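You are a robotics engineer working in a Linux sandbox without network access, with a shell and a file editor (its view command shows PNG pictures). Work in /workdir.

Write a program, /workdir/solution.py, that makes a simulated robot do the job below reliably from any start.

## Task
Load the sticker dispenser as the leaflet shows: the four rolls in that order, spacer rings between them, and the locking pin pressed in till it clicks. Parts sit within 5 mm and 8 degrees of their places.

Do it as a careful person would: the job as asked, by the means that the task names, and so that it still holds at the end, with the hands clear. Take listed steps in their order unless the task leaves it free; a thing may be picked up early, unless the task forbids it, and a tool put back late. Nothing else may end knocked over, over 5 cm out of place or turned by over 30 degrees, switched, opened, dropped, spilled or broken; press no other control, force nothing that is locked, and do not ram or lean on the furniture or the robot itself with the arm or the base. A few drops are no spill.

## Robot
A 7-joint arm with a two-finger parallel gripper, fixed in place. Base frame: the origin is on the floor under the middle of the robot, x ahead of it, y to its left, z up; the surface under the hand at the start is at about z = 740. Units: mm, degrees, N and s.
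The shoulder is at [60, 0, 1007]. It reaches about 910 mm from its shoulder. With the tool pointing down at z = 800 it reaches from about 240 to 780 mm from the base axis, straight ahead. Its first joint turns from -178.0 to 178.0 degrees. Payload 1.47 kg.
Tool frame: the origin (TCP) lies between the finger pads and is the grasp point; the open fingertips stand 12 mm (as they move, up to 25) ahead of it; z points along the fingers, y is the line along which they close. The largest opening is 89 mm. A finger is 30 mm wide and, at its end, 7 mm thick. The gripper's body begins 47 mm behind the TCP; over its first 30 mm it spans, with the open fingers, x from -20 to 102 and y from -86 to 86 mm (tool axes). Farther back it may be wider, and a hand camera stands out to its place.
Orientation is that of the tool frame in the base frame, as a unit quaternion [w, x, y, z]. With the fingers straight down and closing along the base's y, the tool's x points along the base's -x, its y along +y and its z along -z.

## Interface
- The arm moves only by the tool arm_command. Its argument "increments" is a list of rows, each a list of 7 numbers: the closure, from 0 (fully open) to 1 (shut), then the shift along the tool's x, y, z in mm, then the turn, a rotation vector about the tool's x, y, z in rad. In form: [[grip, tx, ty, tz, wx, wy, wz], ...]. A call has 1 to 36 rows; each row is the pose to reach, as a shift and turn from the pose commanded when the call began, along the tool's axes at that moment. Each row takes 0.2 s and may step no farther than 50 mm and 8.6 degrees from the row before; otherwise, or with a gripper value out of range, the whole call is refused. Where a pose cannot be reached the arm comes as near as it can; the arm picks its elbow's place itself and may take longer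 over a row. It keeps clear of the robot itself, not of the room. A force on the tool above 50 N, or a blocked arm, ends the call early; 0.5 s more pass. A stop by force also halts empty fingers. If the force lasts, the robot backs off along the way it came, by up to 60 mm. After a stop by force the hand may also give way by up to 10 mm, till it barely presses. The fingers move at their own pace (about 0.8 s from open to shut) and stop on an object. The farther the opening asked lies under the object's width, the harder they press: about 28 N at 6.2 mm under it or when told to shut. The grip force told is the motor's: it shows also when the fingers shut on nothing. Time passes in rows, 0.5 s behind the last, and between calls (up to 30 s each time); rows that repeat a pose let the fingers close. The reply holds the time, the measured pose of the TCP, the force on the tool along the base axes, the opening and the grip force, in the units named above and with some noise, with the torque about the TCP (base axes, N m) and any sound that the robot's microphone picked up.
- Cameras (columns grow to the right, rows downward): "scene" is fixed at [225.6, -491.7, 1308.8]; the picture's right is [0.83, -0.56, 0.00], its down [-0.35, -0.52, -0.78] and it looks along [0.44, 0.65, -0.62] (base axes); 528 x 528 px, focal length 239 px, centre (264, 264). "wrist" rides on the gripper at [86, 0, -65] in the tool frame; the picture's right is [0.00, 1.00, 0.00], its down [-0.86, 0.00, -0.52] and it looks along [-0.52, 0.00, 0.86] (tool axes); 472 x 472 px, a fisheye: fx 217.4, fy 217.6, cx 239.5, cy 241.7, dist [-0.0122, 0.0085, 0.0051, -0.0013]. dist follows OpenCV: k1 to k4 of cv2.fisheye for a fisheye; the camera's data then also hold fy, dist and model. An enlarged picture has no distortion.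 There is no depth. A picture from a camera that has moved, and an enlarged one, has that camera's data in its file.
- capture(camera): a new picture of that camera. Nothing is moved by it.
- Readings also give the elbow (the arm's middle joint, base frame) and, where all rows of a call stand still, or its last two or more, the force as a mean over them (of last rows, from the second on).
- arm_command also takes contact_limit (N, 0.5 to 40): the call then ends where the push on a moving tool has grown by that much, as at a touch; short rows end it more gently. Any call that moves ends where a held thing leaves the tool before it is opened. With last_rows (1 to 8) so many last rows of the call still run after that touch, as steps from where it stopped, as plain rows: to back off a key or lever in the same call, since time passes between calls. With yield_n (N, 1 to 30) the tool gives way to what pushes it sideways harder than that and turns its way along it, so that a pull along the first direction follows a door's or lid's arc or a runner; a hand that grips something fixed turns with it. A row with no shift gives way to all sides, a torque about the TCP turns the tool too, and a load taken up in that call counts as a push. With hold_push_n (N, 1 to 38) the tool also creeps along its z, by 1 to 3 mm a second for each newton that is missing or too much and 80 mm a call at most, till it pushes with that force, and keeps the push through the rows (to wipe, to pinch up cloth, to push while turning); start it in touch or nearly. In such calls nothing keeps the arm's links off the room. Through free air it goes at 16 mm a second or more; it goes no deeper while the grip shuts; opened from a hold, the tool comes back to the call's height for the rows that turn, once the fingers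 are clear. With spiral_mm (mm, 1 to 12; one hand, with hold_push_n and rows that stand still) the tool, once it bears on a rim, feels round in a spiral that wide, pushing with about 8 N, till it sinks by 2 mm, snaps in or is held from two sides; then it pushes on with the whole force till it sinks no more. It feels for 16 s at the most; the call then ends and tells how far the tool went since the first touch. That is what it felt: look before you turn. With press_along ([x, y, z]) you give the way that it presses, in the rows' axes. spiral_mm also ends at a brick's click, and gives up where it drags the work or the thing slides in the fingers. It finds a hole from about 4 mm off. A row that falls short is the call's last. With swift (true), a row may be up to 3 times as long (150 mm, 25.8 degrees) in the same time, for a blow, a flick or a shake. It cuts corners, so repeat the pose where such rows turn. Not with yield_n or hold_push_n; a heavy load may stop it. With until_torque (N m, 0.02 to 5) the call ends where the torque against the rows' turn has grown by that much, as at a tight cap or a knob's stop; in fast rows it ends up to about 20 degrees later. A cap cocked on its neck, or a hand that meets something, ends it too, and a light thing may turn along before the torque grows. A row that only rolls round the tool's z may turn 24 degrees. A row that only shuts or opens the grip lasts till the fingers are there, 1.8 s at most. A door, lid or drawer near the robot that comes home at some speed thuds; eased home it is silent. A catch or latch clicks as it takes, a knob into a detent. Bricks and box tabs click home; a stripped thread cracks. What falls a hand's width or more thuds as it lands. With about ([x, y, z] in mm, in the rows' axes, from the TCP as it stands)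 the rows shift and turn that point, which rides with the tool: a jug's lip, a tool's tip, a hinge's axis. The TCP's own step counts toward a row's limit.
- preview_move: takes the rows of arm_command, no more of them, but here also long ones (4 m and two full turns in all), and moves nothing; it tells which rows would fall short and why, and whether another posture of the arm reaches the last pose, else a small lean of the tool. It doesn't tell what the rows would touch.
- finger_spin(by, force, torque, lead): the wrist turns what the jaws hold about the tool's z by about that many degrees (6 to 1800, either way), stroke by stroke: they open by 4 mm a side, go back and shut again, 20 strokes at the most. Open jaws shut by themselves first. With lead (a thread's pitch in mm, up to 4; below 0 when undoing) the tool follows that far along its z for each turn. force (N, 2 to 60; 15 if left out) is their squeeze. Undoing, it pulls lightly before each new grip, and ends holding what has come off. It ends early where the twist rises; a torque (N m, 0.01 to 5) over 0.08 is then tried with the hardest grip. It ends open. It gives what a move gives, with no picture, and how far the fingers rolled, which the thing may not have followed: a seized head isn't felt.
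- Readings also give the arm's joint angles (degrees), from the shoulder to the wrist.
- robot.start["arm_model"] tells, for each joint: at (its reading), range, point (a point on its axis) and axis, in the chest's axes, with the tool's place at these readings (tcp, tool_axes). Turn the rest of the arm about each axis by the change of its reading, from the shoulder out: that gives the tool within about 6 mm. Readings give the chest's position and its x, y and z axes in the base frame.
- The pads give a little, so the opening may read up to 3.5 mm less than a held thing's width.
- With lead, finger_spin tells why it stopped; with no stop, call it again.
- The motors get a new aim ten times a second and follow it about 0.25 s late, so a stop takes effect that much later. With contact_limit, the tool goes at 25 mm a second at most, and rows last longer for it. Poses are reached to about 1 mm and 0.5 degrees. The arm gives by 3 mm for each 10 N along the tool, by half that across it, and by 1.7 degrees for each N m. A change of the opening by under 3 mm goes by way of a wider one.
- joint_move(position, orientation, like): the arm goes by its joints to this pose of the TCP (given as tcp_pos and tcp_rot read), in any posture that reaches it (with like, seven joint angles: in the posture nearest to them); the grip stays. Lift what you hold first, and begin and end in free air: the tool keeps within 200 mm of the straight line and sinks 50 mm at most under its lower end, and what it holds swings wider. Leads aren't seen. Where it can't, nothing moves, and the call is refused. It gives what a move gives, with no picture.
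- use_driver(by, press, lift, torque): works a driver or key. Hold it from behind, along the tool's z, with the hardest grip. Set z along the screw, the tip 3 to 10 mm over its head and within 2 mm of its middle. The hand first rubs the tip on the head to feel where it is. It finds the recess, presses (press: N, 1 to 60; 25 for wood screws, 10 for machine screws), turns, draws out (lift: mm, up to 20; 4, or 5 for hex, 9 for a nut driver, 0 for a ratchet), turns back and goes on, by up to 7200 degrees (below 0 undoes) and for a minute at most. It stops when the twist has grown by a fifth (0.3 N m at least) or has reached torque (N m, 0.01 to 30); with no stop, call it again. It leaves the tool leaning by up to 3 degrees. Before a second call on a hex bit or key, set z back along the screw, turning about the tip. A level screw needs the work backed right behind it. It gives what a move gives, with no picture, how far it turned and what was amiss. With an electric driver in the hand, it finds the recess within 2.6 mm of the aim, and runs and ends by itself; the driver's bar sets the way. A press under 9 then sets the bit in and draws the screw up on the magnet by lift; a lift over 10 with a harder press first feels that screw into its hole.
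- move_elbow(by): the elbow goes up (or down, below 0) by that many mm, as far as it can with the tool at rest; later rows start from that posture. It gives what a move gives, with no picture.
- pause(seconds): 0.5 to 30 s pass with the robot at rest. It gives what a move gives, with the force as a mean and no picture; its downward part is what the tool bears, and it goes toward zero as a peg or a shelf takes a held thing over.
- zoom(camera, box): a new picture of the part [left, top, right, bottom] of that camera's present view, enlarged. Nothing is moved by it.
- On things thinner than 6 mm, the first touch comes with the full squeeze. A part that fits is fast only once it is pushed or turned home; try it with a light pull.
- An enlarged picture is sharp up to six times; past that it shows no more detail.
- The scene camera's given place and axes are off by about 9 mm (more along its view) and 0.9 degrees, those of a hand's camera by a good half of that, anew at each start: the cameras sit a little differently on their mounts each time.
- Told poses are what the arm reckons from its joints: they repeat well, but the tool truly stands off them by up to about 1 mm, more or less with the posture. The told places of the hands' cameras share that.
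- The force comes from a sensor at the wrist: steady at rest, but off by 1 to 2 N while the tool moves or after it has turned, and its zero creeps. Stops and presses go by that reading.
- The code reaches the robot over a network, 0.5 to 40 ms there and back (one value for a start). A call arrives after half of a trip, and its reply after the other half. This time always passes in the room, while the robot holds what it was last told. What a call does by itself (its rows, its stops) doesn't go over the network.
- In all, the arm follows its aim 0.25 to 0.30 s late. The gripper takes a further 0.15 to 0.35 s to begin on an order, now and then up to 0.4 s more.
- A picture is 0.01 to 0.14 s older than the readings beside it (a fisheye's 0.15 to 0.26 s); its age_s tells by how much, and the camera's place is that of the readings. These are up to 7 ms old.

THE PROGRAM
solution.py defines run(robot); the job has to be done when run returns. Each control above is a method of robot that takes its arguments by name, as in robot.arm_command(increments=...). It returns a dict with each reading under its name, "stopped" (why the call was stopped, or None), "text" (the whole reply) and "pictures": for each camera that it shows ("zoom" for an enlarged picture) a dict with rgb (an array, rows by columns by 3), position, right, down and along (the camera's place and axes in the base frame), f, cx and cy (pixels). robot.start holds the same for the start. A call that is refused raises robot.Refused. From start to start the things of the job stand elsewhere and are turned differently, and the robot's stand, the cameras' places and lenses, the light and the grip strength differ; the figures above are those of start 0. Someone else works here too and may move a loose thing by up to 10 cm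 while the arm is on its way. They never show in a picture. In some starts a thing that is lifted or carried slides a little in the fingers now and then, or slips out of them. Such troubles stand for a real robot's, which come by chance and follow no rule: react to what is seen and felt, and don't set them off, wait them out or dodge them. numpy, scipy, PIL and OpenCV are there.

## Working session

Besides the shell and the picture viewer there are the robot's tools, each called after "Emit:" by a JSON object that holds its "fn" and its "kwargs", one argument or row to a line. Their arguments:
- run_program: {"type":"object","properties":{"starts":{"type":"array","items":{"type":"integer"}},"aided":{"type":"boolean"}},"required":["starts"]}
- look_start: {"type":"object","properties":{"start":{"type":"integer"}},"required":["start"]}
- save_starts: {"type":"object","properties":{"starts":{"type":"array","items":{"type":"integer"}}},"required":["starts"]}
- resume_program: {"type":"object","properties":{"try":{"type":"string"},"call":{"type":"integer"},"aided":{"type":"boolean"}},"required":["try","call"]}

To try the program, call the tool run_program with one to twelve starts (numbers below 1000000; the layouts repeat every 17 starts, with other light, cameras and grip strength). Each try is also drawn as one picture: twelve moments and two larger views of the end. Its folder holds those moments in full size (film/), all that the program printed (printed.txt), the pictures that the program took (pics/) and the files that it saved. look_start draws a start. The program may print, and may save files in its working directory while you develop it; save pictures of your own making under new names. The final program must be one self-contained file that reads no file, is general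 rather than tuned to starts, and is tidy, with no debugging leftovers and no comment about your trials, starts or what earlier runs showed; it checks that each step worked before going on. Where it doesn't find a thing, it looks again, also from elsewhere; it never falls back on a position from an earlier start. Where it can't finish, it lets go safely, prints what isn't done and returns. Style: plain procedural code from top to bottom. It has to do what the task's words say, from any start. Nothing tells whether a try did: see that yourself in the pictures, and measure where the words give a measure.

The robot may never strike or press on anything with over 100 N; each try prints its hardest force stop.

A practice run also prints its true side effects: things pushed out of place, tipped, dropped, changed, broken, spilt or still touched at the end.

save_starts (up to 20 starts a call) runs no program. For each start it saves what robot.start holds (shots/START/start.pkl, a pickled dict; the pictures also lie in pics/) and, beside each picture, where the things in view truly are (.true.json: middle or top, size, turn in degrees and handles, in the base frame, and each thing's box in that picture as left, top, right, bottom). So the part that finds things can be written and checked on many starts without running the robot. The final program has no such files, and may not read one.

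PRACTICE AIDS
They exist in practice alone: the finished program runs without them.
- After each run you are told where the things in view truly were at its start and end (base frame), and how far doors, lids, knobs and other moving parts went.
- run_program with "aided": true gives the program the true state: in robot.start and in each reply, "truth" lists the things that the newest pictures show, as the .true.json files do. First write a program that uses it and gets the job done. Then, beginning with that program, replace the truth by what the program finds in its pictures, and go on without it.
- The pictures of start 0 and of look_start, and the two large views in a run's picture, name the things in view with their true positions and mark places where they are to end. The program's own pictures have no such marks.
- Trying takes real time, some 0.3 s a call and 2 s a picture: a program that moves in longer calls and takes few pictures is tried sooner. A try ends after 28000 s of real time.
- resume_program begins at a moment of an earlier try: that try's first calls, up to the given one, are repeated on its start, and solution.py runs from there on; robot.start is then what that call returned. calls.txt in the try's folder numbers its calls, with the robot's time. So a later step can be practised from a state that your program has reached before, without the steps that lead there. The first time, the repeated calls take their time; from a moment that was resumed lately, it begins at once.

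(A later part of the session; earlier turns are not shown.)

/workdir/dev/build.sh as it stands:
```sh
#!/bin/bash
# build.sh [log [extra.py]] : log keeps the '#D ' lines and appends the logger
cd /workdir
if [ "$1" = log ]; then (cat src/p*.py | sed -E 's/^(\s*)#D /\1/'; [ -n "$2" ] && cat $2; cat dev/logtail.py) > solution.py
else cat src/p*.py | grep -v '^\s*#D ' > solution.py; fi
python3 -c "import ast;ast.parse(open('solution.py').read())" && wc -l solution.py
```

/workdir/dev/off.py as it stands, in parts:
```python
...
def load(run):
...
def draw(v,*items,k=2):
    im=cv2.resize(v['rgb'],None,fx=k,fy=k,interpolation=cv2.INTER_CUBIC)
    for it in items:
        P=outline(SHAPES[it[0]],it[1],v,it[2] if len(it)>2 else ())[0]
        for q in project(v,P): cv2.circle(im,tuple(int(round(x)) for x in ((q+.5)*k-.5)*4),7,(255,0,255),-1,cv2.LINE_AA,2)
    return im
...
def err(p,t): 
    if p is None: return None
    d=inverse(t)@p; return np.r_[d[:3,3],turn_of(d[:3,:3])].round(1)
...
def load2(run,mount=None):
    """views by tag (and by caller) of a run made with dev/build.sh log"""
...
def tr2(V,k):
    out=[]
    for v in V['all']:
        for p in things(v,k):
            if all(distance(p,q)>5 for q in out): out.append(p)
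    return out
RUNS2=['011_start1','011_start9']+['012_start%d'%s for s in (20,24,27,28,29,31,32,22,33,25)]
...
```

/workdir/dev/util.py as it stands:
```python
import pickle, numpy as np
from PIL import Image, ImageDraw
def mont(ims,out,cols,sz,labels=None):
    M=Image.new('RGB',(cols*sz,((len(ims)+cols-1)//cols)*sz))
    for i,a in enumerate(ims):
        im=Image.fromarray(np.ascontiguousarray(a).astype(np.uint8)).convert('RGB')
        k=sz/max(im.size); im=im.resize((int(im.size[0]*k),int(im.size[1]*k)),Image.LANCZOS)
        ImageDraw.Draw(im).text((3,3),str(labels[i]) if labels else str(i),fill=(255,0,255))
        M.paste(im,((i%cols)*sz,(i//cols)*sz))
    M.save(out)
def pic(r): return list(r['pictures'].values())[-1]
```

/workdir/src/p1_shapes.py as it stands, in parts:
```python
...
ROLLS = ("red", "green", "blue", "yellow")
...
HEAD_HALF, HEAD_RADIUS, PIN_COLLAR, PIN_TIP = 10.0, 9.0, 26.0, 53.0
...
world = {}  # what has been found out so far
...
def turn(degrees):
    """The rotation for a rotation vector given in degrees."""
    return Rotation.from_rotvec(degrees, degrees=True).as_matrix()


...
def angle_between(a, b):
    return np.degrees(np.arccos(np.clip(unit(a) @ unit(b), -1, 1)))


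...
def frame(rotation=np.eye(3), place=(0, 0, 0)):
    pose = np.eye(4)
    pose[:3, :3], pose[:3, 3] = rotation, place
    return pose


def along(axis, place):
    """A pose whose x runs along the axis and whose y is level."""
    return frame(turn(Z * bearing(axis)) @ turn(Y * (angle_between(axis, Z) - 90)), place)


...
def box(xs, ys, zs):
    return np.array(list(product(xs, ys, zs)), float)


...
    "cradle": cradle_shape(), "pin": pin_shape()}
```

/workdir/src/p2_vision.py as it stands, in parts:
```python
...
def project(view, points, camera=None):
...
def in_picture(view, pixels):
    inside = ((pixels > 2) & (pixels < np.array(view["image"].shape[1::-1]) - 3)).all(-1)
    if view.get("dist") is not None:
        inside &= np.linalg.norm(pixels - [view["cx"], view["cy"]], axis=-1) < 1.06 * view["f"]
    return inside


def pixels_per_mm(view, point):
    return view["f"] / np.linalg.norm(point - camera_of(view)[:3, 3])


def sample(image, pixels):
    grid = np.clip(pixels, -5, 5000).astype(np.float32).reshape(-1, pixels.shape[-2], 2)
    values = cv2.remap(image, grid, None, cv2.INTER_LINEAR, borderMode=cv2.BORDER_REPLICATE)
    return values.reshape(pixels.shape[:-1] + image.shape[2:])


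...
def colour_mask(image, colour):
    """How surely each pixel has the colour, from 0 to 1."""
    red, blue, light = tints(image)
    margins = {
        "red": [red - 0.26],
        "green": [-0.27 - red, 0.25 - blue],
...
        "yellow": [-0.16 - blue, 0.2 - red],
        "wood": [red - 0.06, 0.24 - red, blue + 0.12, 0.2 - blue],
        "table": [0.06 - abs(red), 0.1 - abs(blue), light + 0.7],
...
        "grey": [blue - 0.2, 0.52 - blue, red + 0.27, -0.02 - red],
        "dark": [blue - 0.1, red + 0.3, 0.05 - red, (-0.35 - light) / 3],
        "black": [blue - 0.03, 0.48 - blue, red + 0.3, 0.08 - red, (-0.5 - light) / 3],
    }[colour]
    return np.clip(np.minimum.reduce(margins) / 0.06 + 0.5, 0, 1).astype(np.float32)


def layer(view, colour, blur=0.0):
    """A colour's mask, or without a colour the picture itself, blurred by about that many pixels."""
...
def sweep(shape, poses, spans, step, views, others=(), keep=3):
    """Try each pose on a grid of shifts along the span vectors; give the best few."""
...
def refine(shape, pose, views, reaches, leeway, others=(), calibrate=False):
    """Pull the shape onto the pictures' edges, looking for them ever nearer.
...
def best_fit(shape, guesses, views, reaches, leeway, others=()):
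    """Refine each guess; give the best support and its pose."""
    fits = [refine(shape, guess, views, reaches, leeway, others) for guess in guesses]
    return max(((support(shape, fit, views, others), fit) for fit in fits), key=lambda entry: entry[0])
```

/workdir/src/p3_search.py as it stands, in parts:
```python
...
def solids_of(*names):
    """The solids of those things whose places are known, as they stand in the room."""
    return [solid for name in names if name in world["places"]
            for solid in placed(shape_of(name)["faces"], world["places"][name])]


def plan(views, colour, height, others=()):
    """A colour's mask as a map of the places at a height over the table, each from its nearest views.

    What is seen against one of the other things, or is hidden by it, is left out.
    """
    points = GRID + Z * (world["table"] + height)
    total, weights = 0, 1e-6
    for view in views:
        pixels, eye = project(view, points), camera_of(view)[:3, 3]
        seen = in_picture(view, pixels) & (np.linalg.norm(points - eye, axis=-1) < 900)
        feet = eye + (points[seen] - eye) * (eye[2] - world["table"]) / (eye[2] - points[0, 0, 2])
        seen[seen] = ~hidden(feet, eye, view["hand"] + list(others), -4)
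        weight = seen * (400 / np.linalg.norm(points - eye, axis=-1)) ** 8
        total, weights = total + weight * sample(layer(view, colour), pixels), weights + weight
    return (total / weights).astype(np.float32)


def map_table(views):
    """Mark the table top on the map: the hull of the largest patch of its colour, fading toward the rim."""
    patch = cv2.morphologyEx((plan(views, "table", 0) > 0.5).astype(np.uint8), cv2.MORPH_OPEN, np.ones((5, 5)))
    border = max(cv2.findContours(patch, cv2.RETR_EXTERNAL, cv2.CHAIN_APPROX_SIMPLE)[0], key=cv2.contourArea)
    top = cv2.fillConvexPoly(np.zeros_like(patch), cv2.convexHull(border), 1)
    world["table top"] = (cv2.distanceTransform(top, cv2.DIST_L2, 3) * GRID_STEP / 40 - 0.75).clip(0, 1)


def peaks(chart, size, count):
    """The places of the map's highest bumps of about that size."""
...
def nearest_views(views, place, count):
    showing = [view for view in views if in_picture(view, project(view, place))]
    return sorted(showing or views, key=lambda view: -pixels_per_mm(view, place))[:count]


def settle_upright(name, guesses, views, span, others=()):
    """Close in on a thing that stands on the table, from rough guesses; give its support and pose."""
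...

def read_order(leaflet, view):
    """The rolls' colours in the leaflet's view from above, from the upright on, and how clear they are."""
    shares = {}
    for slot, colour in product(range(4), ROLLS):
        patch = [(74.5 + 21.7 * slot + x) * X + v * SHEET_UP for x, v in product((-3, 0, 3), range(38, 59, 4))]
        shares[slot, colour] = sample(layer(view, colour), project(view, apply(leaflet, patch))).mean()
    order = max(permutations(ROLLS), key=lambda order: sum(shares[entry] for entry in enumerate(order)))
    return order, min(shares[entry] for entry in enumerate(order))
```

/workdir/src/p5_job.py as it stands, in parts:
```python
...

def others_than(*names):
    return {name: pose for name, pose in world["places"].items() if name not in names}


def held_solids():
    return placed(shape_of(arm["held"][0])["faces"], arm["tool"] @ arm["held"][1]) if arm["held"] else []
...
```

View /tmp/m.png

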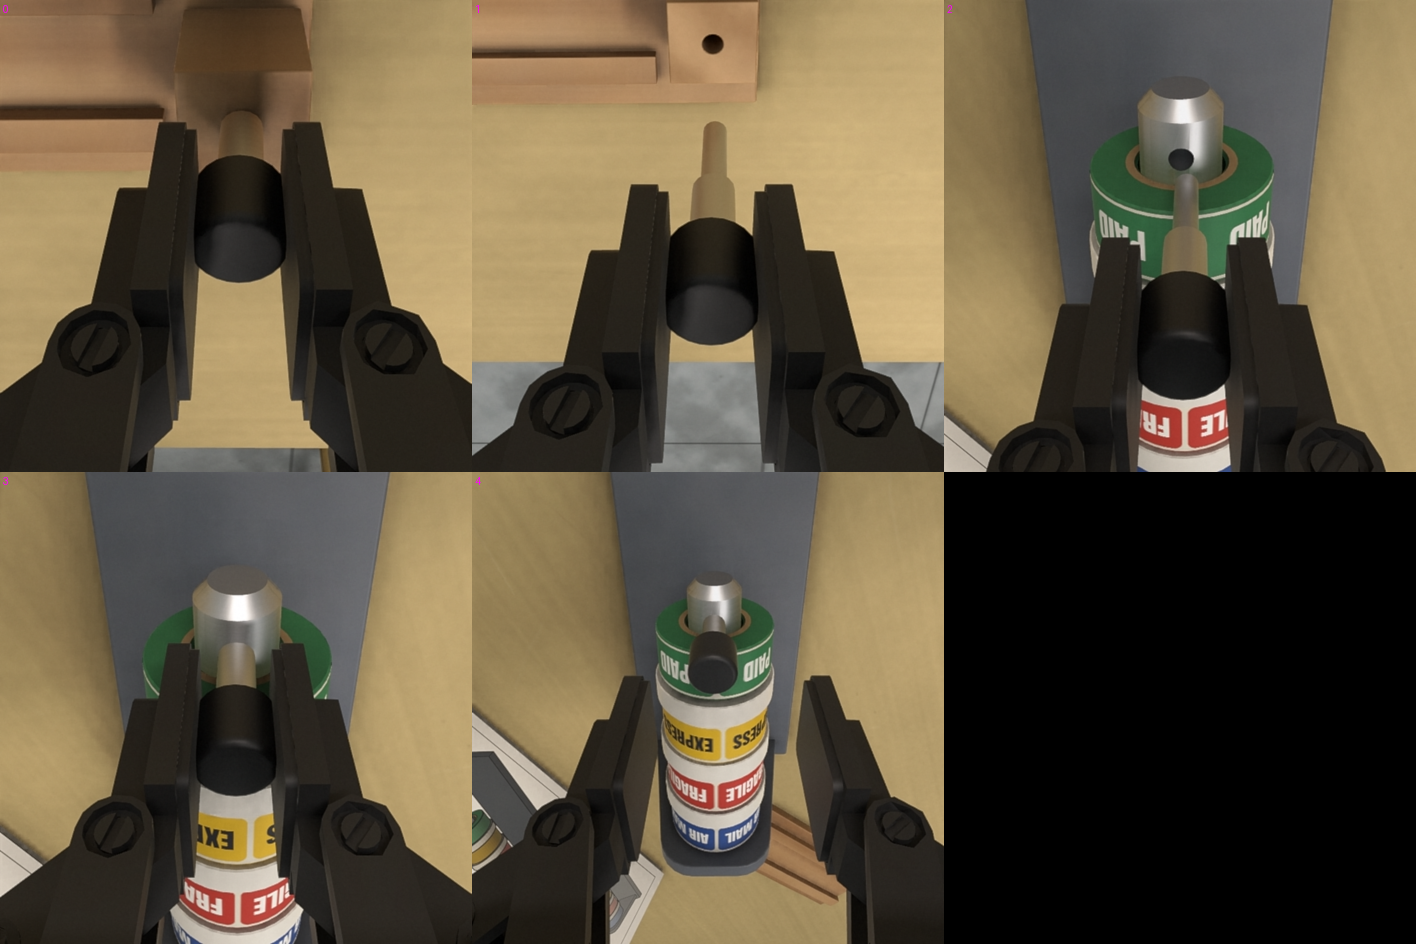

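```bash
cd /workdir; python3 - <<'E'
s=open('/workdir/src/p2_vision.py').read()
s=s.replace('"black": [blue - 0.03, 0.48 - blue, red + 0.3, 0.08 - red, (-0.5 - light) / 3]','"black": [blue - 0.08, 0.48 - blue, red + 0.25, 0.04 - red, (-0.3 - light) / 3]')
open('/workdir/src/p2_vision.py','w').write(s)
s=open('/workdir/src/p3_search.py').read()
s=s.replace('''def read_order(''','''def search_cradle(views):
    """The rolls' cradle, whose block holds the pin or stands close to it."""
    others, fits = solids_of(*others_than("cradle", "pin")), []
    for seed in peaks(plan(views, "wood", 10) * world["table top"], 90, 2):
        guesses = [frame(turn(Z * angle), seed) for angle in range(0, 360, 12)]
        fits.append(settle_upright("cradle", guesses, nearest_views(views, seed, 2), 50, others))
    return max(fits, key=lambda fit: fit[0], default=(0, None))


def search_pin(views):
    """The places of small black spots on the table, the clearest first."""
    others = solids_of("leaflet", "dispenser")
    chart = np.maximum.reduce([plan(views, "black", height, others) for height in (12, 35, 58)])
    return peaks(2 * chart * world["table top"], 20, 5)


def fit_pin(place, span, views, others):
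    """Find the pin within a span round a place, first its head and then its direction."""
    ticks = np.arange(-span, span + 1, 2.0)
    points = box(place[0] + ticks, place[1] + ticks, [0]) + np.outer(world["table"] + np.arange(8, 70, 2), Z)[:, None]
    votes = 0
    for view in views:
        scale = pixels_per_mm(view, place)
        spot = layer(view, "black", 4 * scale) - 0.7 * layer(view, "black", 16 * scale)
        votes = votes + sample(spot, project(view, points)) * in_picture(view, project(view, points))
    head, guesses = points[np.unravel_index(votes.argmax(), votes.shape)], []
    for slope in range(-24, 91, 8):
        for angle in np.linspace(0, 360, max(1, round(45 * np.cos(np.radians(slope)))), endpoint=False):
            axis = turn(Z * angle) @ turn(Y * slope) @ X
            if head[2] + PIN_TIP * axis[2] > world["table"] - 6 and (slope > 60) == (head[2] > world["table"] + 44):
                guesses.append(along(axis, head))
    rough = sweep(SHAPES["pin"], guesses, [2 * X, 2 * Y], 2, views, others, 5)
    return best_fit(SHAPES["pin"], [pose for _, pose in rough], views, (4, 3, 2, 1.5, 1, 0.7), (3, 3, 3, 5, 5, 5), others)


def read_order(''')
s=s.replace('''def plan(views''','''def others_than(*names):
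    return {name: pose for name, pose in world["places"].items() if name not in names}


def plan(views''')
open('/workdir/src/p3_search.py','w').write(s)
s=open('/workdir/src/p5_job.py').read()
s=s.replace('''def others_than(*names):
    return {name: pose for name, pose in world["places"].items() if name not in names}


''','')
open('/workdir/src/p5_job.py','w').write(s)
E
cat > /tmp/a.py <<'E'
exec(open('/workdir/dev/off.py').read())
M=pickle.load(open('/workdir/dev/mounts.pkl','rb')); F=pickle.load(open('/workdir/dev/discfits.pkl','rb')); ims=[]; lab=[]; rng=np.random.default_rng(0); P={}
for run in RUNS2:
    V=load2(run,M[run][0]); world['places']={'dispenser':M[run][1],'leaflet':M[run][2]}|{k:p for r,k,p in F if r==run}; world['loaded']={}; S=V['survey']; map_table(S); t0=time.time()
    T=tr2(V,'pin')[-1]; s,c=search_cradle(S); C=tr2(V,'cradle'); W=V['pin']
    seeds=[int(np.linalg.norm((q-T[:3,3])[:2])) for q in search_pin(S)]
    c=refine(SHAPES['cradle'],c,W+nearest_views(S,c[:3,3],1),(6,4,3,2,1.5,1),(5,5,1,0,0,2),solids_of(*ROLLS)); world['places']['cradle']=c; t1=time.time()
    s2,p=fit_pin(T[:3,3]+rng.uniform(-15,15,3),40,W,solids_of('cradle','yellow')); P[run]=(c,p)
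    print(run[4:],'cradle %.2f'%s,err(c,C[0]) if C else None,seeds,'pin %.2f'%s2,(p-T)[:3,3].round(1),round(angle_between(p[:3,0],T[:3,0]),1),'%.1f %.1f'%(t1-t0,time.time()-t1))
    ims+=[draw(W[0],('pin',p,solids_of('cradle','yellow')),('cradle',c,solids_of('yellow')))[120:824,120:824]]
mont(ims,'/tmp/m.png',4,400); pickle.dump(P,open('/workdir/dev/pinfits.pkl','wb'))
E
python3 /tmp/a.py
```

```text
start1 cradle 0.63 [-0.4  0.3  0.4  0.   0.  -0.6] [281, 262, 301, 255, 323] pin 0.33 [-0.1 -2.1  3.3] 75.7 3.8 1.6
start9 cradle 0.58 [ -11.8   -0.3    2.2   -0.    -0.  -179.5] [229, 172, 177, 836, 251] pin 0.38 [ 0.8 -1.1  4.7] 11.5 3.5 0.5
start20 cradle 0.44 [ -3.8   2.   -2.1   0.    0.  179.7] [466, 442, 481, 415, 498] pin 0.38 [ 2.6 -2.1  6.4] 14.8 3.7 0.5
start24 cradle 0.53 [ 0.8  1.7 -0.4  0.   0.  -0.2] [1002, 1000, 1006, 998, 7] pin 0.39 [-1.2  0.5 -0.7] 20.0 3.6 1.6
start27 cradle 0.54 [-12.2   0.5   2.5   0.    0.    0.7] [351, 275, 271, 277, 283] pin 0.30 [-3.  -5.9 11.5] 19.3 3.7 1.4
start28 cradle 0.66 [ 0.7  0.6 -1.1  0.   0.  -0. ] [1085, 1085, 1085, 1107, 1099] pin 0.38 [ 2.7 -1.5  7.1] 33.7 3.4 1.5
start29 cradle 0.61 [ 7.1 -2.8 -1.5  0.   0.   0.6] [295, 662, 270, 200, 206] pin 0.46 [1.1 0.1 3.9] 11.4 3.5 0.5
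start31 cradle 0.48 [-56.4   3.2   3.1   0.    0.  179.6] [127, 59, 121, 24, 91] pin 0.41 [ 3.4 -0.8 -1.2] 10.3 3.6 0.5
start32 cradle 0.58 [14.   0.5 -0.5  0.   0.  -0.4] [1032, 1035, 1031, 1030, 1038] pin 0.53 [-0.9  0.5 -0.3] 5.0 3.7 1.4
start22 cradle 0.62 [-0.5  0.6 -0.7  0.   0.   0.2] [456, 307, 22, 284, 229] pin 0.56 [0.3 1.4 1.3] 6.2 3.7 0.5
start33 cradle 0.64 [-0.6  0.9 -0.5  0.   0.  -0.2] [359, 328, 223, 1089, 239] pin 0.63 [0.6 0.4 0.9] 4.6 3.6 0.5
start25 cradle 0.69 [ 0.1 -1.2 -1.2  0.   0.   0.2] [994, 16, 986, 113, 979] pin 0.53 [-0.4  0.7  0.7] 8.0 3.5 0.5
```

```bash
cd /workdir && ls -la . dev src && wc -l src/*.py
```

```text
.:
total 96
drwxr-xr-x  8 agent agent  4096 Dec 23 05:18 .
drwxr-xr-x 22 root  root   4096 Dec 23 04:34 ..
drwxr-xr-x  2 agent agent  4096 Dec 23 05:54 dev
drwxr-xr-x  2 agent agent  4096 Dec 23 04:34 pics
drwxr-xr-x 42 agent agent  4096 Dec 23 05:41 runs
drwxr-xr-x 19 agent agent  4096 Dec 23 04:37 shots
-rw-r--r--  1 agent agent 55545 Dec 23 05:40 solution.py
drwxr-xr-x  2 agent agent  4096 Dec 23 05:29 src
drwxr-xr-x  3 agent agent  4096 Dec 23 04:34 start0

dev:
total 100
drwxr-xr-x 2 agent agent  4096 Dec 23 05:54 .
drwxr-xr-x 8 agent agent  4096 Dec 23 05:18 ..
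-rwxr-xr-x 1 agent agent   367 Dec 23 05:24 build.sh
-rw-r--r-- 1 agent agent   777 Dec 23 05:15 col.py
-rw-r--r-- 1 agent agent  1429 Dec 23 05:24 collect.py
-rw-r--r-- 1 agent agent 10311 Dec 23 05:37 discfits.pkl
-rw-r--r-- 1 agent agent  6145 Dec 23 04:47 geo.py
-rw-r--r-- 1 agent agent   737 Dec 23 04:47 geo1.py
-rw-r--r-- 1 agent agent  2737 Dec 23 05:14 geo2.py
-rw-r--r-- 1 agent agent  3011 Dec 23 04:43 lib0.py
-rw-r--r-- 1 agent agent  1952 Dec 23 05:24 logtail.py
-rw-r--r-- 1 agent agent   571 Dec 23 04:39 mont.py
-rw-r--r-- 1 agent agent  6514 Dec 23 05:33 mounts.pkl
-rw-r--r-- 1 agent agent  3816 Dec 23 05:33 off.py
-rw-r--r-- 1 agent agent   659 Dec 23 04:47 par1.pkl
-rw-r--r-- 1 agent agent  4152 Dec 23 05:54 pinfits.pkl
-rw-r--r-- 1 agent agent  1807 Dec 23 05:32 refit.py
-rw-r--r-- 1 agent agent  1476 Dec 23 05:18 t_col.py
-rw-r--r-- 1 agent agent   822 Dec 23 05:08 trouble.py
-rw-r--r-- 1 agent agent   577 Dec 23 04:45 util.py

src:
total 72
drwxr-xr-x 2 agent agent  4096 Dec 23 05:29 .
drwxr-xr-x 8 agent agent  4096 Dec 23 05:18 ..
-rw-r--r-- 1 agent agent  8785 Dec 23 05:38 p1_shapes.py
-rw-r--r-- 1 agent agent 12027 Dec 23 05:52 p2_vision.py
-rw-r--r-- 1 agent agent  9322 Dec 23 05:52 p3_search.py
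-rw-r--r-- 1 agent agent  7614 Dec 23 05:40 p4_motion.py
-rw-r--r-- 1 agent agent 17883 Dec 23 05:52 p5_job.py
  225 src/p1_shapes.py
  235 src/p2_vision.py
  171 src/p3_search.py
  156 src/p4_motion.py
  387 src/p5_job.py
 1174 total
```

```bash
cd /workdir && cat src/p1_shapes.py src/p2_vision.py
```

```text
"""Load the sticker dispenser: rolls and spacer rings in the leaflet's order, then the locking pin.

Everything is found with the wrist camera, by fitting the known shapes to its pictures.
Lengths are in mm, angles in degrees, poses are 4 x 4 matrices in the base frame.
"""
from functools import cache
from itertools import permutations, product

import cv2
import numpy as np
from scipy.spatial import ConvexHull
from scipy.spatial.transform import Rotation

X, Y, Z = np.eye(3)
ROLLS = ("red", "green", "blue", "yellow")

# The arm.
SHOULDER = np.array([60.0, 0.0, 1007.0])
UPPER_ARM, FOREARM, FOREARM_BEND, WRIST_OFFSET, WRIST_LENGTH = 297.7, 351.2, 12.75, 76.0, 247.0
FULL_OPENING = 88.8
CARRY_HEIGHT = 160.0
# The dispenser: origin under the middle of its plate, x along the rod to its tip.
ROD_HEIGHT, ROD_RADIUS = 74.7, 12.0
ROD_ROOT, ROD_HOLE, ROD_TIP = -102.2, 41.9, 58.0
# The pin: origin in the middle of its head, x along it to its tip.
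HEAD_HALF, HEAD_RADIUS, PIN_COLLAR, PIN_TIP = 10.0, 9.0, 26.0, 53.0
# The leaflet: origin in the middle of its lower edge, x to the reader's right, y away from the reader.
SHEET_UP = np.array([0.0, np.sin(np.radians(25)), np.cos(np.radians(25))])
# The places on which the table is mapped.
GRID_STEP = 5.0
GRID = np.stack(np.meshgrid(np.arange(-300, 1100, GRID_STEP), np.arange(-1000, 1000, GRID_STEP), [0.0]), -1)[:, :, 0]

arm = {}    # the robot, its last readings and the pose last commanded
world = {}  # what has been found out so far


class Trouble(Exception):
    """A step cannot be finished."""


# ---------------------------------------------------------------- poses

def unit(v):
    return v / np.linalg.norm(v, axis=-1, keepdims=True)


def heading(angle):
    return np.array([np.cos(np.radians(angle)), np.sin(np.radians(angle)), 0.0])


def bearing(v):
    return np.degrees(np.arctan2(v[1], v[0]))


def wrap(angle):
    return (angle + 180) % 360 - 180


def turn(degrees):
    """The rotation for a rotation vector given in degrees."""
    return Rotation.from_rotvec(degrees, degrees=True).as_matrix()


def turn_of(rotation):
    return Rotation.from_matrix(rotation).as_rotvec(degrees=True)


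def angle_between(a, b):
    return np.degrees(np.arccos(np.clip(unit(a) @ unit(b), -1, 1)))


def turn_onto(a, b):
    """The shortest rotation that takes direction a to direction b."""
    axis = np.cross(a, b)
    return turn(axis / (np.linalg.norm(axis) + 1e-12) * angle_between(a, b))


def frame(rotation=np.eye(3), place=(0, 0, 0)):
    pose = np.eye(4)
    pose[:3, :3], pose[:3, 3] = rotation, place
    return pose


def along(axis, place):
    """A pose whose x runs along the axis and whose y is level."""
    return frame(turn(Z * bearing(axis)) @ turn(Y * (angle_between(axis, Z) - 90)), place)


def shifted(pose, by):
    return frame(pose[:3, :3], pose[:3, 3] + by)


def apply(pose, points):
    return np.asarray(points, float) @ pose[:3, :3].T + pose[:3, 3]


def inverse(pose):
    return frame(pose[:3, :3].T, -pose[:3, 3] @ pose[:3, :3])


def distance(a, b):
    return np.linalg.norm(a[:3, 3] - b[:3, 3])


# ---------------------------------------------------------------- shapes, made of convex solids

def box(xs, ys, zs):
    return np.array(list(product(xs, ys, zs)), float)


def lathe(profile, height=0.0, sides=40):
    """The corners of a body turned about x, from pairs of x and radius."""
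    angles = np.arange(sides) * 2 * np.pi / sides
    return np.array([[x, r * np.cos(a), height + r * np.sin(a)] for x, r in profile for a in angles])


def curve(points, normals):
    """A closed line on a surface, as edge samples: point, direction and the normals on its two sides."""
    directions = unit(np.roll(points, -1, 0) - np.roll(points, 1, 0))
    normals = np.broadcast_to(normals, points.shape)
    return np.stack([points, directions, normals, normals], 1)


def make_shape(solids, curves=(), spacing=4.0):
    """Faces and edge samples of a thing, from pairs of corner points and colour."""
    faces, edges, colours = [], [], []
    for corners, colour in solids:
        hull = ConvexHull(corners)
        faces.append(np.unique(hull.equations.round(5), axis=0))
        for i, k in product(range(len(hull.simplices)), range(3)):
            j = hull.neighbors[i, k]
            first, second = hull.equations[i, :3], hull.equations[j, :3]
            if j > i and first @ second < 0.99999:
                a, b = corners[np.delete(hull.simplices[i], k)]
                count = max(1, round(np.linalg.norm(b - a) / spacing))
                edges += [[a + (b - a) * (s + 0.5) / count, unit(b - a), first, second] for s in range(count)]
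                colours += [colour] * count
    for samples in curves:
        edges += list(samples)
        colours += [""] * len(samples)
    return {"faces": faces, "edges": np.array(edges), "colours": np.array(colours)}


def disc_shape(radius, half, bore, colour):
    bores = [curve(lathe([(side * half, bore)], sides=28), side * X) for side in (-1, 1)]
    shape = make_shape([(lathe([(-half, radius), (half, radius)], sides=48), colour)], bores, 3.0)
    return shape | {"radius": radius, "half": half}


def dispenser_shape():
    corner = [(12.7 + 20 * np.cos(a), 88.7 + 20 * np.sin(a)) for a in np.radians(np.arange(10, 91, 20))]
    upright = np.array([[x, side * y, z] for x in (ROD_ROOT - 9.5, ROD_ROOT) for side in (-1, 1)
                        for y, z in corner + [(44.6, 12)]])
    rod = lathe([(ROD_ROOT, ROD_RADIUS), (ROD_TIP - 5, ROD_RADIUS), (ROD_TIP, 7.8)], ROD_HEIGHT, 32)
    rim = np.array([3.1 * heading(a) for a in range(0, 360, 15)])
    rim[:, 2] = np.sqrt(ROD_RADIUS ** 2 - rim[:, 1] ** 2)
    hole = curve(rim + [ROD_HOLE, 0, ROD_HEIGHT], unit(rim * [0, 1, 1]))
    return make_shape([(box((-119.6, 119.6), (-54.6, 54.6), (0.8, 12)), "grey"), (upright, "grey"), (rod, "")], [hole])


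def leaflet_shape():
    def patch(left, right, low, high, front):
        return np.array([x * X + v * SHEET_UP + y * Y for x, v, y in box((left, right), (low, high), (front, 0.5))])
    return make_shape([(patch(-210, 210, 0, 292, 0), "white"), (patch(56, 196, 14.5, 80, -0.1), "dark")], spacing=10)


def cradle_shape():
    parts = [box((-145, 145), (-40, 40), (0, 8)), box((112, 142), (-15, 15), (8, 38)),
             box((-145, 104), (13, 26), (8, 13)), box((-145, 104), (-26, -13), (8, 13))]
    return make_shape([(part, "wood") for part in parts])


def pin_shape():
    head = lathe([(-HEAD_HALF, 7.5), (1.5 - HEAD_HALF, HEAD_RADIUS), (HEAD_HALF, HEAD_RADIUS)], sides=24)
    collar = lathe([(HEAD_HALF, 5), (PIN_COLLAR, 5)], sides=20)
    shaft = lathe([(PIN_COLLAR, 3), (PIN_TIP - 3, 3), (PIN_TIP, 1.5)], sides=16)
    return make_shape([(head, "black"), (collar, ""), (shaft, "")], spacing=1.5)


def tip_reach(opening):
    """How far the fingertips stand ahead of the TCP: they swing on links."""
    return np.sqrt(55 ** 2 - (opening / 2 - 8.9) ** 2) - 30


def hand_corners(opening):
    """The hand's solids in the tool frame: the fingers first, the camera last."""
    tip, inner = tip_reach(opening), opening / 2
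    knuckle = min(inner + 52, 86)
    finger = [np.vstack([box((-15, 15), (inner, inner + 7), (tip - 41, tip - 3)),
                         box((-12, 12), (inner, inner + 7), (tip,))]),
              box((-11, 11), (inner + 7, inner + 14), (tip - 45, tip - 10)),
              np.array([[x, y, z] for x in (-13, 13) for y, z in [(inner + 3, tip - 41), (inner + 19, tip - 40),
                        (knuckle, tip - 66), (knuckle, tip - 80), (12, -50)]])]
    body = np.vstack([box((-25, 25), (-53, 53), (-47,)), box((-40, 40), (-57, 57), (-150, -250))])
    return (finger + [part * [1, -1, 1] for part in finger]
            + [body, box((-55, -28), (-16, 16), (-120, -76)), box((62, 104), (-22, 22), (-95, -47))])


@cache
def hand_shape(opening):
    return make_shape([(corners, "") for corners in hand_corners(opening)], spacing=5)


def shape_of(name):
    return SHAPES[name.split()[0]]


def gap(shape, pose, other, other_pose):
    """About how far two things are apart; below 0 they overlap."""
    relative = inverse(other_pose) @ pose
    pairs = (apply(relative, shape["edges"][:, 0]), other), (apply(inverse(relative), other["edges"][:, 0]), shape)
    return min((points @ planes[:, :3].T + planes[:, 3]).max(1).min()
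               for points, thing in pairs for planes in thing["faces"])


def placed(faces, pose):
    """The solids' faces, moved to a pose."""
    return [planes @ inverse(pose) for planes in faces]


SHAPES = {colour: disc_shape(27.0, 12.2, 13.25, colour) for colour in ROLLS} | {
    "ring": disc_shape(29.0, 6.0, 14.0, "white"), "dispenser": dispenser_shape(), "leaflet": leaflet_shape(),
    "cradle": cradle_shape(), "pin": pin_shape()}


# ---------------------------------------------------------------- pictures

def camera_pose(picture):
    axes = np.column_stack([picture["right"], picture["down"], picture["along"]])
    return frame(Rotation.from_matrix(axes).as_matrix(), picture["position"])


def make_view(picture, opening):
    """A wrist picture with its lens, the tool's pose, and the hand as something that hides things."""
    tool = camera_pose(picture) @ inverse(world["told mount"])
    hand = [ConvexHull(corners).equations for corners in hand_corners(opening)[:-2]]
    lens = {key: picture[key] for key in ("f", "fy", "cx", "cy", "dist") if key in picture}
    image = cv2.GaussianBlur(picture["rgb"].astype(np.float32), (0, 0), 0.9)
    return lens | {"tool": tool, "hand": placed(hand, tool), "image": image, "layers": {}}


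def camera_of(view):
    return view["tool"] @ world["mount"]


def project(view, points, camera=None):
    local = apply(inverse(camera_of(view) if camera is None else camera), points)
    if view.get("dist") is None:
        flat = local[..., :2] / np.maximum(local[..., 2:], 1e-3)
    else:
        off_axis = np.linalg.norm(local[..., :2], axis=-1, keepdims=True) + 1e-9
        angle = np.arctan2(off_axis, local[..., 2:])
        bent = angle * (1 + sum(k * angle ** (2 * i + 2) for i, k in enumerate(view["dist"])))
        flat = local[..., :2] / off_axis * np.where(angle < 1.5, bent, 9)
    return flat * [view["f"], view.get("fy", view["f"])] + [view["cx"] - 0.5, view["cy"] - 0.5]


def in_picture(view, pixels):
    inside = ((pixels > 2) & (pixels < np.array(view["image"].shape[1::-1]) - 3)).all(-1)
    if view.get("dist") is not None:
        inside &= np.linalg.norm(pixels - [view["cx"], view["cy"]], axis=-1) < 1.06 * view["f"]
    return inside


def pixels_per_mm(view, point):
    return view["f"] / np.linalg.norm(point - camera_of(view)[:3, 3])


def sample(image, pixels):
    grid = np.clip(pixels, -5, 5000).astype(np.float32).reshape(-1, pixels.shape[-2], 2)
    values = cv2.remap(image, grid, None, cv2.INTER_LINEAR, borderMode=cv2.BORDER_REPLICATE)
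    return values.reshape(pixels.shape[:-1] + image.shape[2:])


def tints(colours):
    """Redness, blueness and brightness as logarithms, measured from the table's colour."""
    red, green, blue = np.moveaxis(np.log((colours + 8) / (world["table colour"] + 8)), -1, 0)
    return red - green, blue - green, (red + green + blue) / 3


def learn_table_colour(image):
    """The table's colour stands for the light and the camera's colour cast."""
    colours = image.reshape(-1, 3) + 1
    redness, yellowness = np.log(colours[:, 0] / colours[:, 1]), np.log(colours[:, 1] / colours[:, 2])
    tan = (yellowness > 0.2) & (yellowness < 0.85) & (redness > -0.12) & (redness < 0.3) & (colours[:, 1] > 60)
    world["table colour"] = np.median(colours[tan], 0)


def colour_mask(image, colour):
    """How surely each pixel has the colour, from 0 to 1."""
    red, blue, light = tints(image)
    margins = {
        "red": [red - 0.26],
        "green": [-0.27 - red, 0.25 - blue],
        "blue": [blue - 0.45, -0.15 - red],
        "yellow": [-0.16 - blue, 0.2 - red],
        "wood": [red - 0.06, 0.24 - red, blue + 0.12, 0.2 - blue],
        "table": [0.06 - abs(red), 0.1 - abs(blue), light + 0.7],
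        "white": [blue - 0.12, 0.35 - blue, red + 0.17, 0.04 - red, (light + 0.3) / 3],
        "grey": [blue - 0.2, 0.52 - blue, red + 0.27, -0.02 - red],
        "dark": [blue - 0.1, red + 0.3, 0.05 - red, (-0.35 - light) / 3],
        "black": [blue - 0.08, 0.48 - blue, red + 0.25, 0.04 - red, (-0.3 - light) / 3],
    }[colour]
    return np.clip(np.minimum.reduce(margins) / 0.06 + 0.5, 0, 1).astype(np.float32)


def layer(view, colour, blur=0.0):
    """A colour's mask, or without a colour the picture itself, blurred by about that many pixels."""
    key = colour, round(2 * np.log2(blur + 0.5))
    if key not in view["layers"]:
        plain = colour_mask(view["image"], colour) if colour else view["image"]
        view["layers"][key] = cv2.GaussianBlur(plain, (0, 0), 2 ** (key[1] / 2))
    return view["layers"][key]


def hidden(points, eye, solids, skin=0.4):
    """Which points lie behind one of the solids, seen from the eye."""
    behind = np.zeros(len(points), bool)
    for planes in solids:
        height = points @ planes[:, :3].T + planes[:, 3] + skin
        rise = (eye - points) @ planes[:, :3].T + 1e-9
        crossing = -height / rise
        behind |= np.where(rise < 0, crossing, 0).max(1, initial=0) < np.where(rise > 0, crossing, 1).min(1, initial=1)
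    return behind


def outline(shape, pose, view, others, most=500):
    """The shape's edges that the view should show.

    Gives their points, the directions across them (outward at a silhouette), the colours inside the
    silhouettes, and the share of the edges that is in plain view.
    """
    eye = camera_of(view)[:3, 3]
    own_eye = apply(inverse(pose), eye)
    points, directions, first, second = np.moveaxis(shape["edges"], 1, 0)
    sight = unit(own_eye - points)
    a, b, bend = (first * sight).sum(1), (second * sight).sum(1), (first * second).sum(1)
    silhouette = a * b < 0
    chosen = np.flatnonzero(silhouette | ((np.minimum(a, b) > 0.25) & ((bend < 0.85) | (bend > 0.99999))))
    chosen = chosen[np.unique(np.linspace(0, len(chosen) - 1, most).astype(int))]
    chosen = chosen[~hidden(points[chosen], own_eye, shape["faces"])]
    across = unit(np.cross(directions[chosen], sight[chosen]) + 1e-9)
    across *= np.where((across * (first + second)[chosen]).sum(1) < 0, -1, 1)[:, None]
    points = apply(pose, points[chosen])
    seen = in_picture(view, project(view, points)) & ~hidden(points, eye, view["hand"] + list(others), -0.7)
    colours = np.where(silhouette[chosen], shape["colours"][chosen], "")
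    return points[seen], across[seen] @ pose[:3, :3].T, colours[seen], seen.sum() / max(len(seen), 1)


def rate(shape, pose, shifts, views, blur, others):
    """For each shift of the pose: how well do colour borders and edges follow the shape's outline?"""
    scores = np.zeros(len(shifts))
    for view in views:
        points, across, colours, share = outline(shape, pose, view, others, 120)
        if len(points) < 8:
            continue
        pixels = 0.6 * blur * pixels_per_mm(view, pose[:3, 3])
        inner, outer = (project(view, points + side * blur * across + shifts[:, None]) for side in (-1, 1))
        image = layer(view, "", pixels)
        fits = 0.4 * np.minimum(np.linalg.norm(sample(image, inner) - sample(image, outer), axis=-1) / 40, 1)
        for colour in set(colours) - {""}:
            mask, these = layer(view, colour, pixels), colours == colour
            fits[:, these] += sample(mask, inner[:, these]) - sample(mask, outer[:, these])
        scores += (fits * in_picture(view, outer)).mean(1) * min(1, share / 0.6)
    return scores / len(views)


def sweep(shape, poses, spans, step, views, others=(), keep=3):
    """Try each pose on a grid of shifts along the span vectors; give the best few."""
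    ticks = [np.linspace(-1, 1, 2 * int(np.ceil(np.linalg.norm(span) / step)) + 1) for span in spans]
    shifts = np.array(list(product(*ticks))) @ np.array(spans, float)
    rated = []
    for pose in poses:
        scores = rate(shape, pose, shifts, views, step, others)
        rated.append((scores.max(), shifted(pose, shifts[scores.argmax()])))
    return sorted(rated, key=lambda entry: -entry[0])[:keep]


def find_edges(view, points, across, colours, reach):
    """The picture's edge next to each point, within a reach in mm: pixel, normal, strength, offset."""
    pixels = project(view, points)
    normals = unit(project(view, points + 0.1 * across) - pixels)
    width = max(2.0, reach * pixels_per_mm(view, points.mean(0)))
    steps = np.arange(-np.ceil(width) - 1.5, np.ceil(width) + 2, 0.5)
    lines = pixels[:, None] + steps[:, None] * normals[:, None]
    profile = sum(sample(view["image"], lines + k * normals[:, None, ::-1] * [1, -1]) for k in (-2, 0, 2)) / 3
    slope = np.linalg.norm(profile[:, 4:] - profile[:, :-4], axis=2) / 2
    before, middle, after, steps = slope[:, :-2], slope[:, 1:-1], slope[:, 2:], steps[3:-3]
    merit = np.where((middle >= before) & (middle > after), middle ** 0.7 * np.exp(-(steps / width) ** 2), 0)
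    for colour in set(colours) - {""}:
        these = colours == colour
        inner, outer = (sample(layer(view, colour), lines[these, 3:-3] + k * normals[these, None]) for k in (-3, 3))
        merit[these] *= 0.25 + np.clip(inner - outer, -0.2, 1)
    best = np.arange(len(points)), merit.argmax(1)
    vertex = (before[best] - after[best]) / (2 * (before[best] - 2 * middle[best] + after[best]) - 1e-6)
    offsets = steps[best[1]] + 0.5 * np.clip(vertex, -0.5, 0.5)
    strength = np.clip((middle[best] - 1) / 4, 0, 1) * (merit[best] > 0)
    return pixels + offsets[:, None] * normals, normals, strength, offsets


def support(shape, pose, views, others=()):
    """The share of the shape's expected edges that the pictures do show, from 0 to 1."""
    shares = []
    for view in views:
        points, across, colours, share = outline(shape, pose, view, others)
        if len(points) >= 8:
            _, _, strength, offsets = find_edges(view, points, across, colours, 1.0)
            tolerance = max(1.0, 0.6 * pixels_per_mm(view, points.mean(0)))
            shares.append(np.mean(strength * (abs(offsets) < tolerance)) * min(1, share / 0.6))
    return sum(shares) / len(views)


def refine(shape, pose, views, reaches, leeway, others=(), calibrate=False):
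    """Pull the shape onto the pictures' edges, looking for them ever nearer.

    leeway is how unsure the pose is: shifts along and turns about the base axes.
    With calibrate, the camera's place on the hand is fitted along with it.
    """
    leeway = np.array(list(leeway) + ([6, 6, 6, 0.8, 0.8, 0.8] if calibrate else [0] * 6), float)
    free, change, mount = np.flatnonzero(leeway), np.zeros(12), world["mount"]

    def poses(values):
        return (frame(turn(values[3:6]) @ pose[:3, :3], pose[:3, 3] + values[:3]),
                mount @ frame(turn(values[9:]), values[6:9]))

    def errors(values, matches):
        thing, camera = poses(values)
        return np.concatenate([((project(view, apply(thing, own), view["tool"] @ camera) - goal) * normals).sum(1)
                               for view, own, goal, normals in matches])

    for reach in reaches:
        thing, matches, weights, widths = poses(change)[0], [], [], []
        for view in views:
            points, across, colours, _ = outline(shape, thing, view, others)
            if len(points) >= 8:
                goal, normals, strength, _ = find_edges(view, points, across, colours, reach)
                scale = pixels_per_mm(view, points.mean(0))
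                matches.append((view, apply(inverse(thing), points), goal, normals))
                weights += list(strength / max(1.5, 0.5 * scale) ** 2)
                widths += [0.4 * max(2.0, reach * scale)] * len(points)
        if not matches:
            break
        now = errors(change, matches)
        slopes = np.column_stack([(errors(change + 0.01 * np.eye(12)[k], matches) - now) / 0.01 for k in free])
        step = np.zeros(len(free))
        for _ in range(5):
            trust = np.array(weights) / (1 + ((now + slopes @ step) / widths) ** 2) ** 2
            step = -np.linalg.solve(slopes.T @ (slopes * trust[:, None]) + np.diag(leeway[free] ** -2),
                                    slopes.T @ (trust * now) + change[free] / leeway[free] ** 2)
        change[free] += step
        world["mount"] = poses(change)[1]
    return poses(change)[0]


def best_fit(shape, guesses, views, reaches, leeway, others=()):
    """Refine each guess; give the best support and its pose."""
    fits = [refine(shape, guess, views, reaches, leeway, others) for guess in guesses]
    return max(((support(shape, fit, views, others), fit) for fit in fits), key=lambda entry: entry[0])
```

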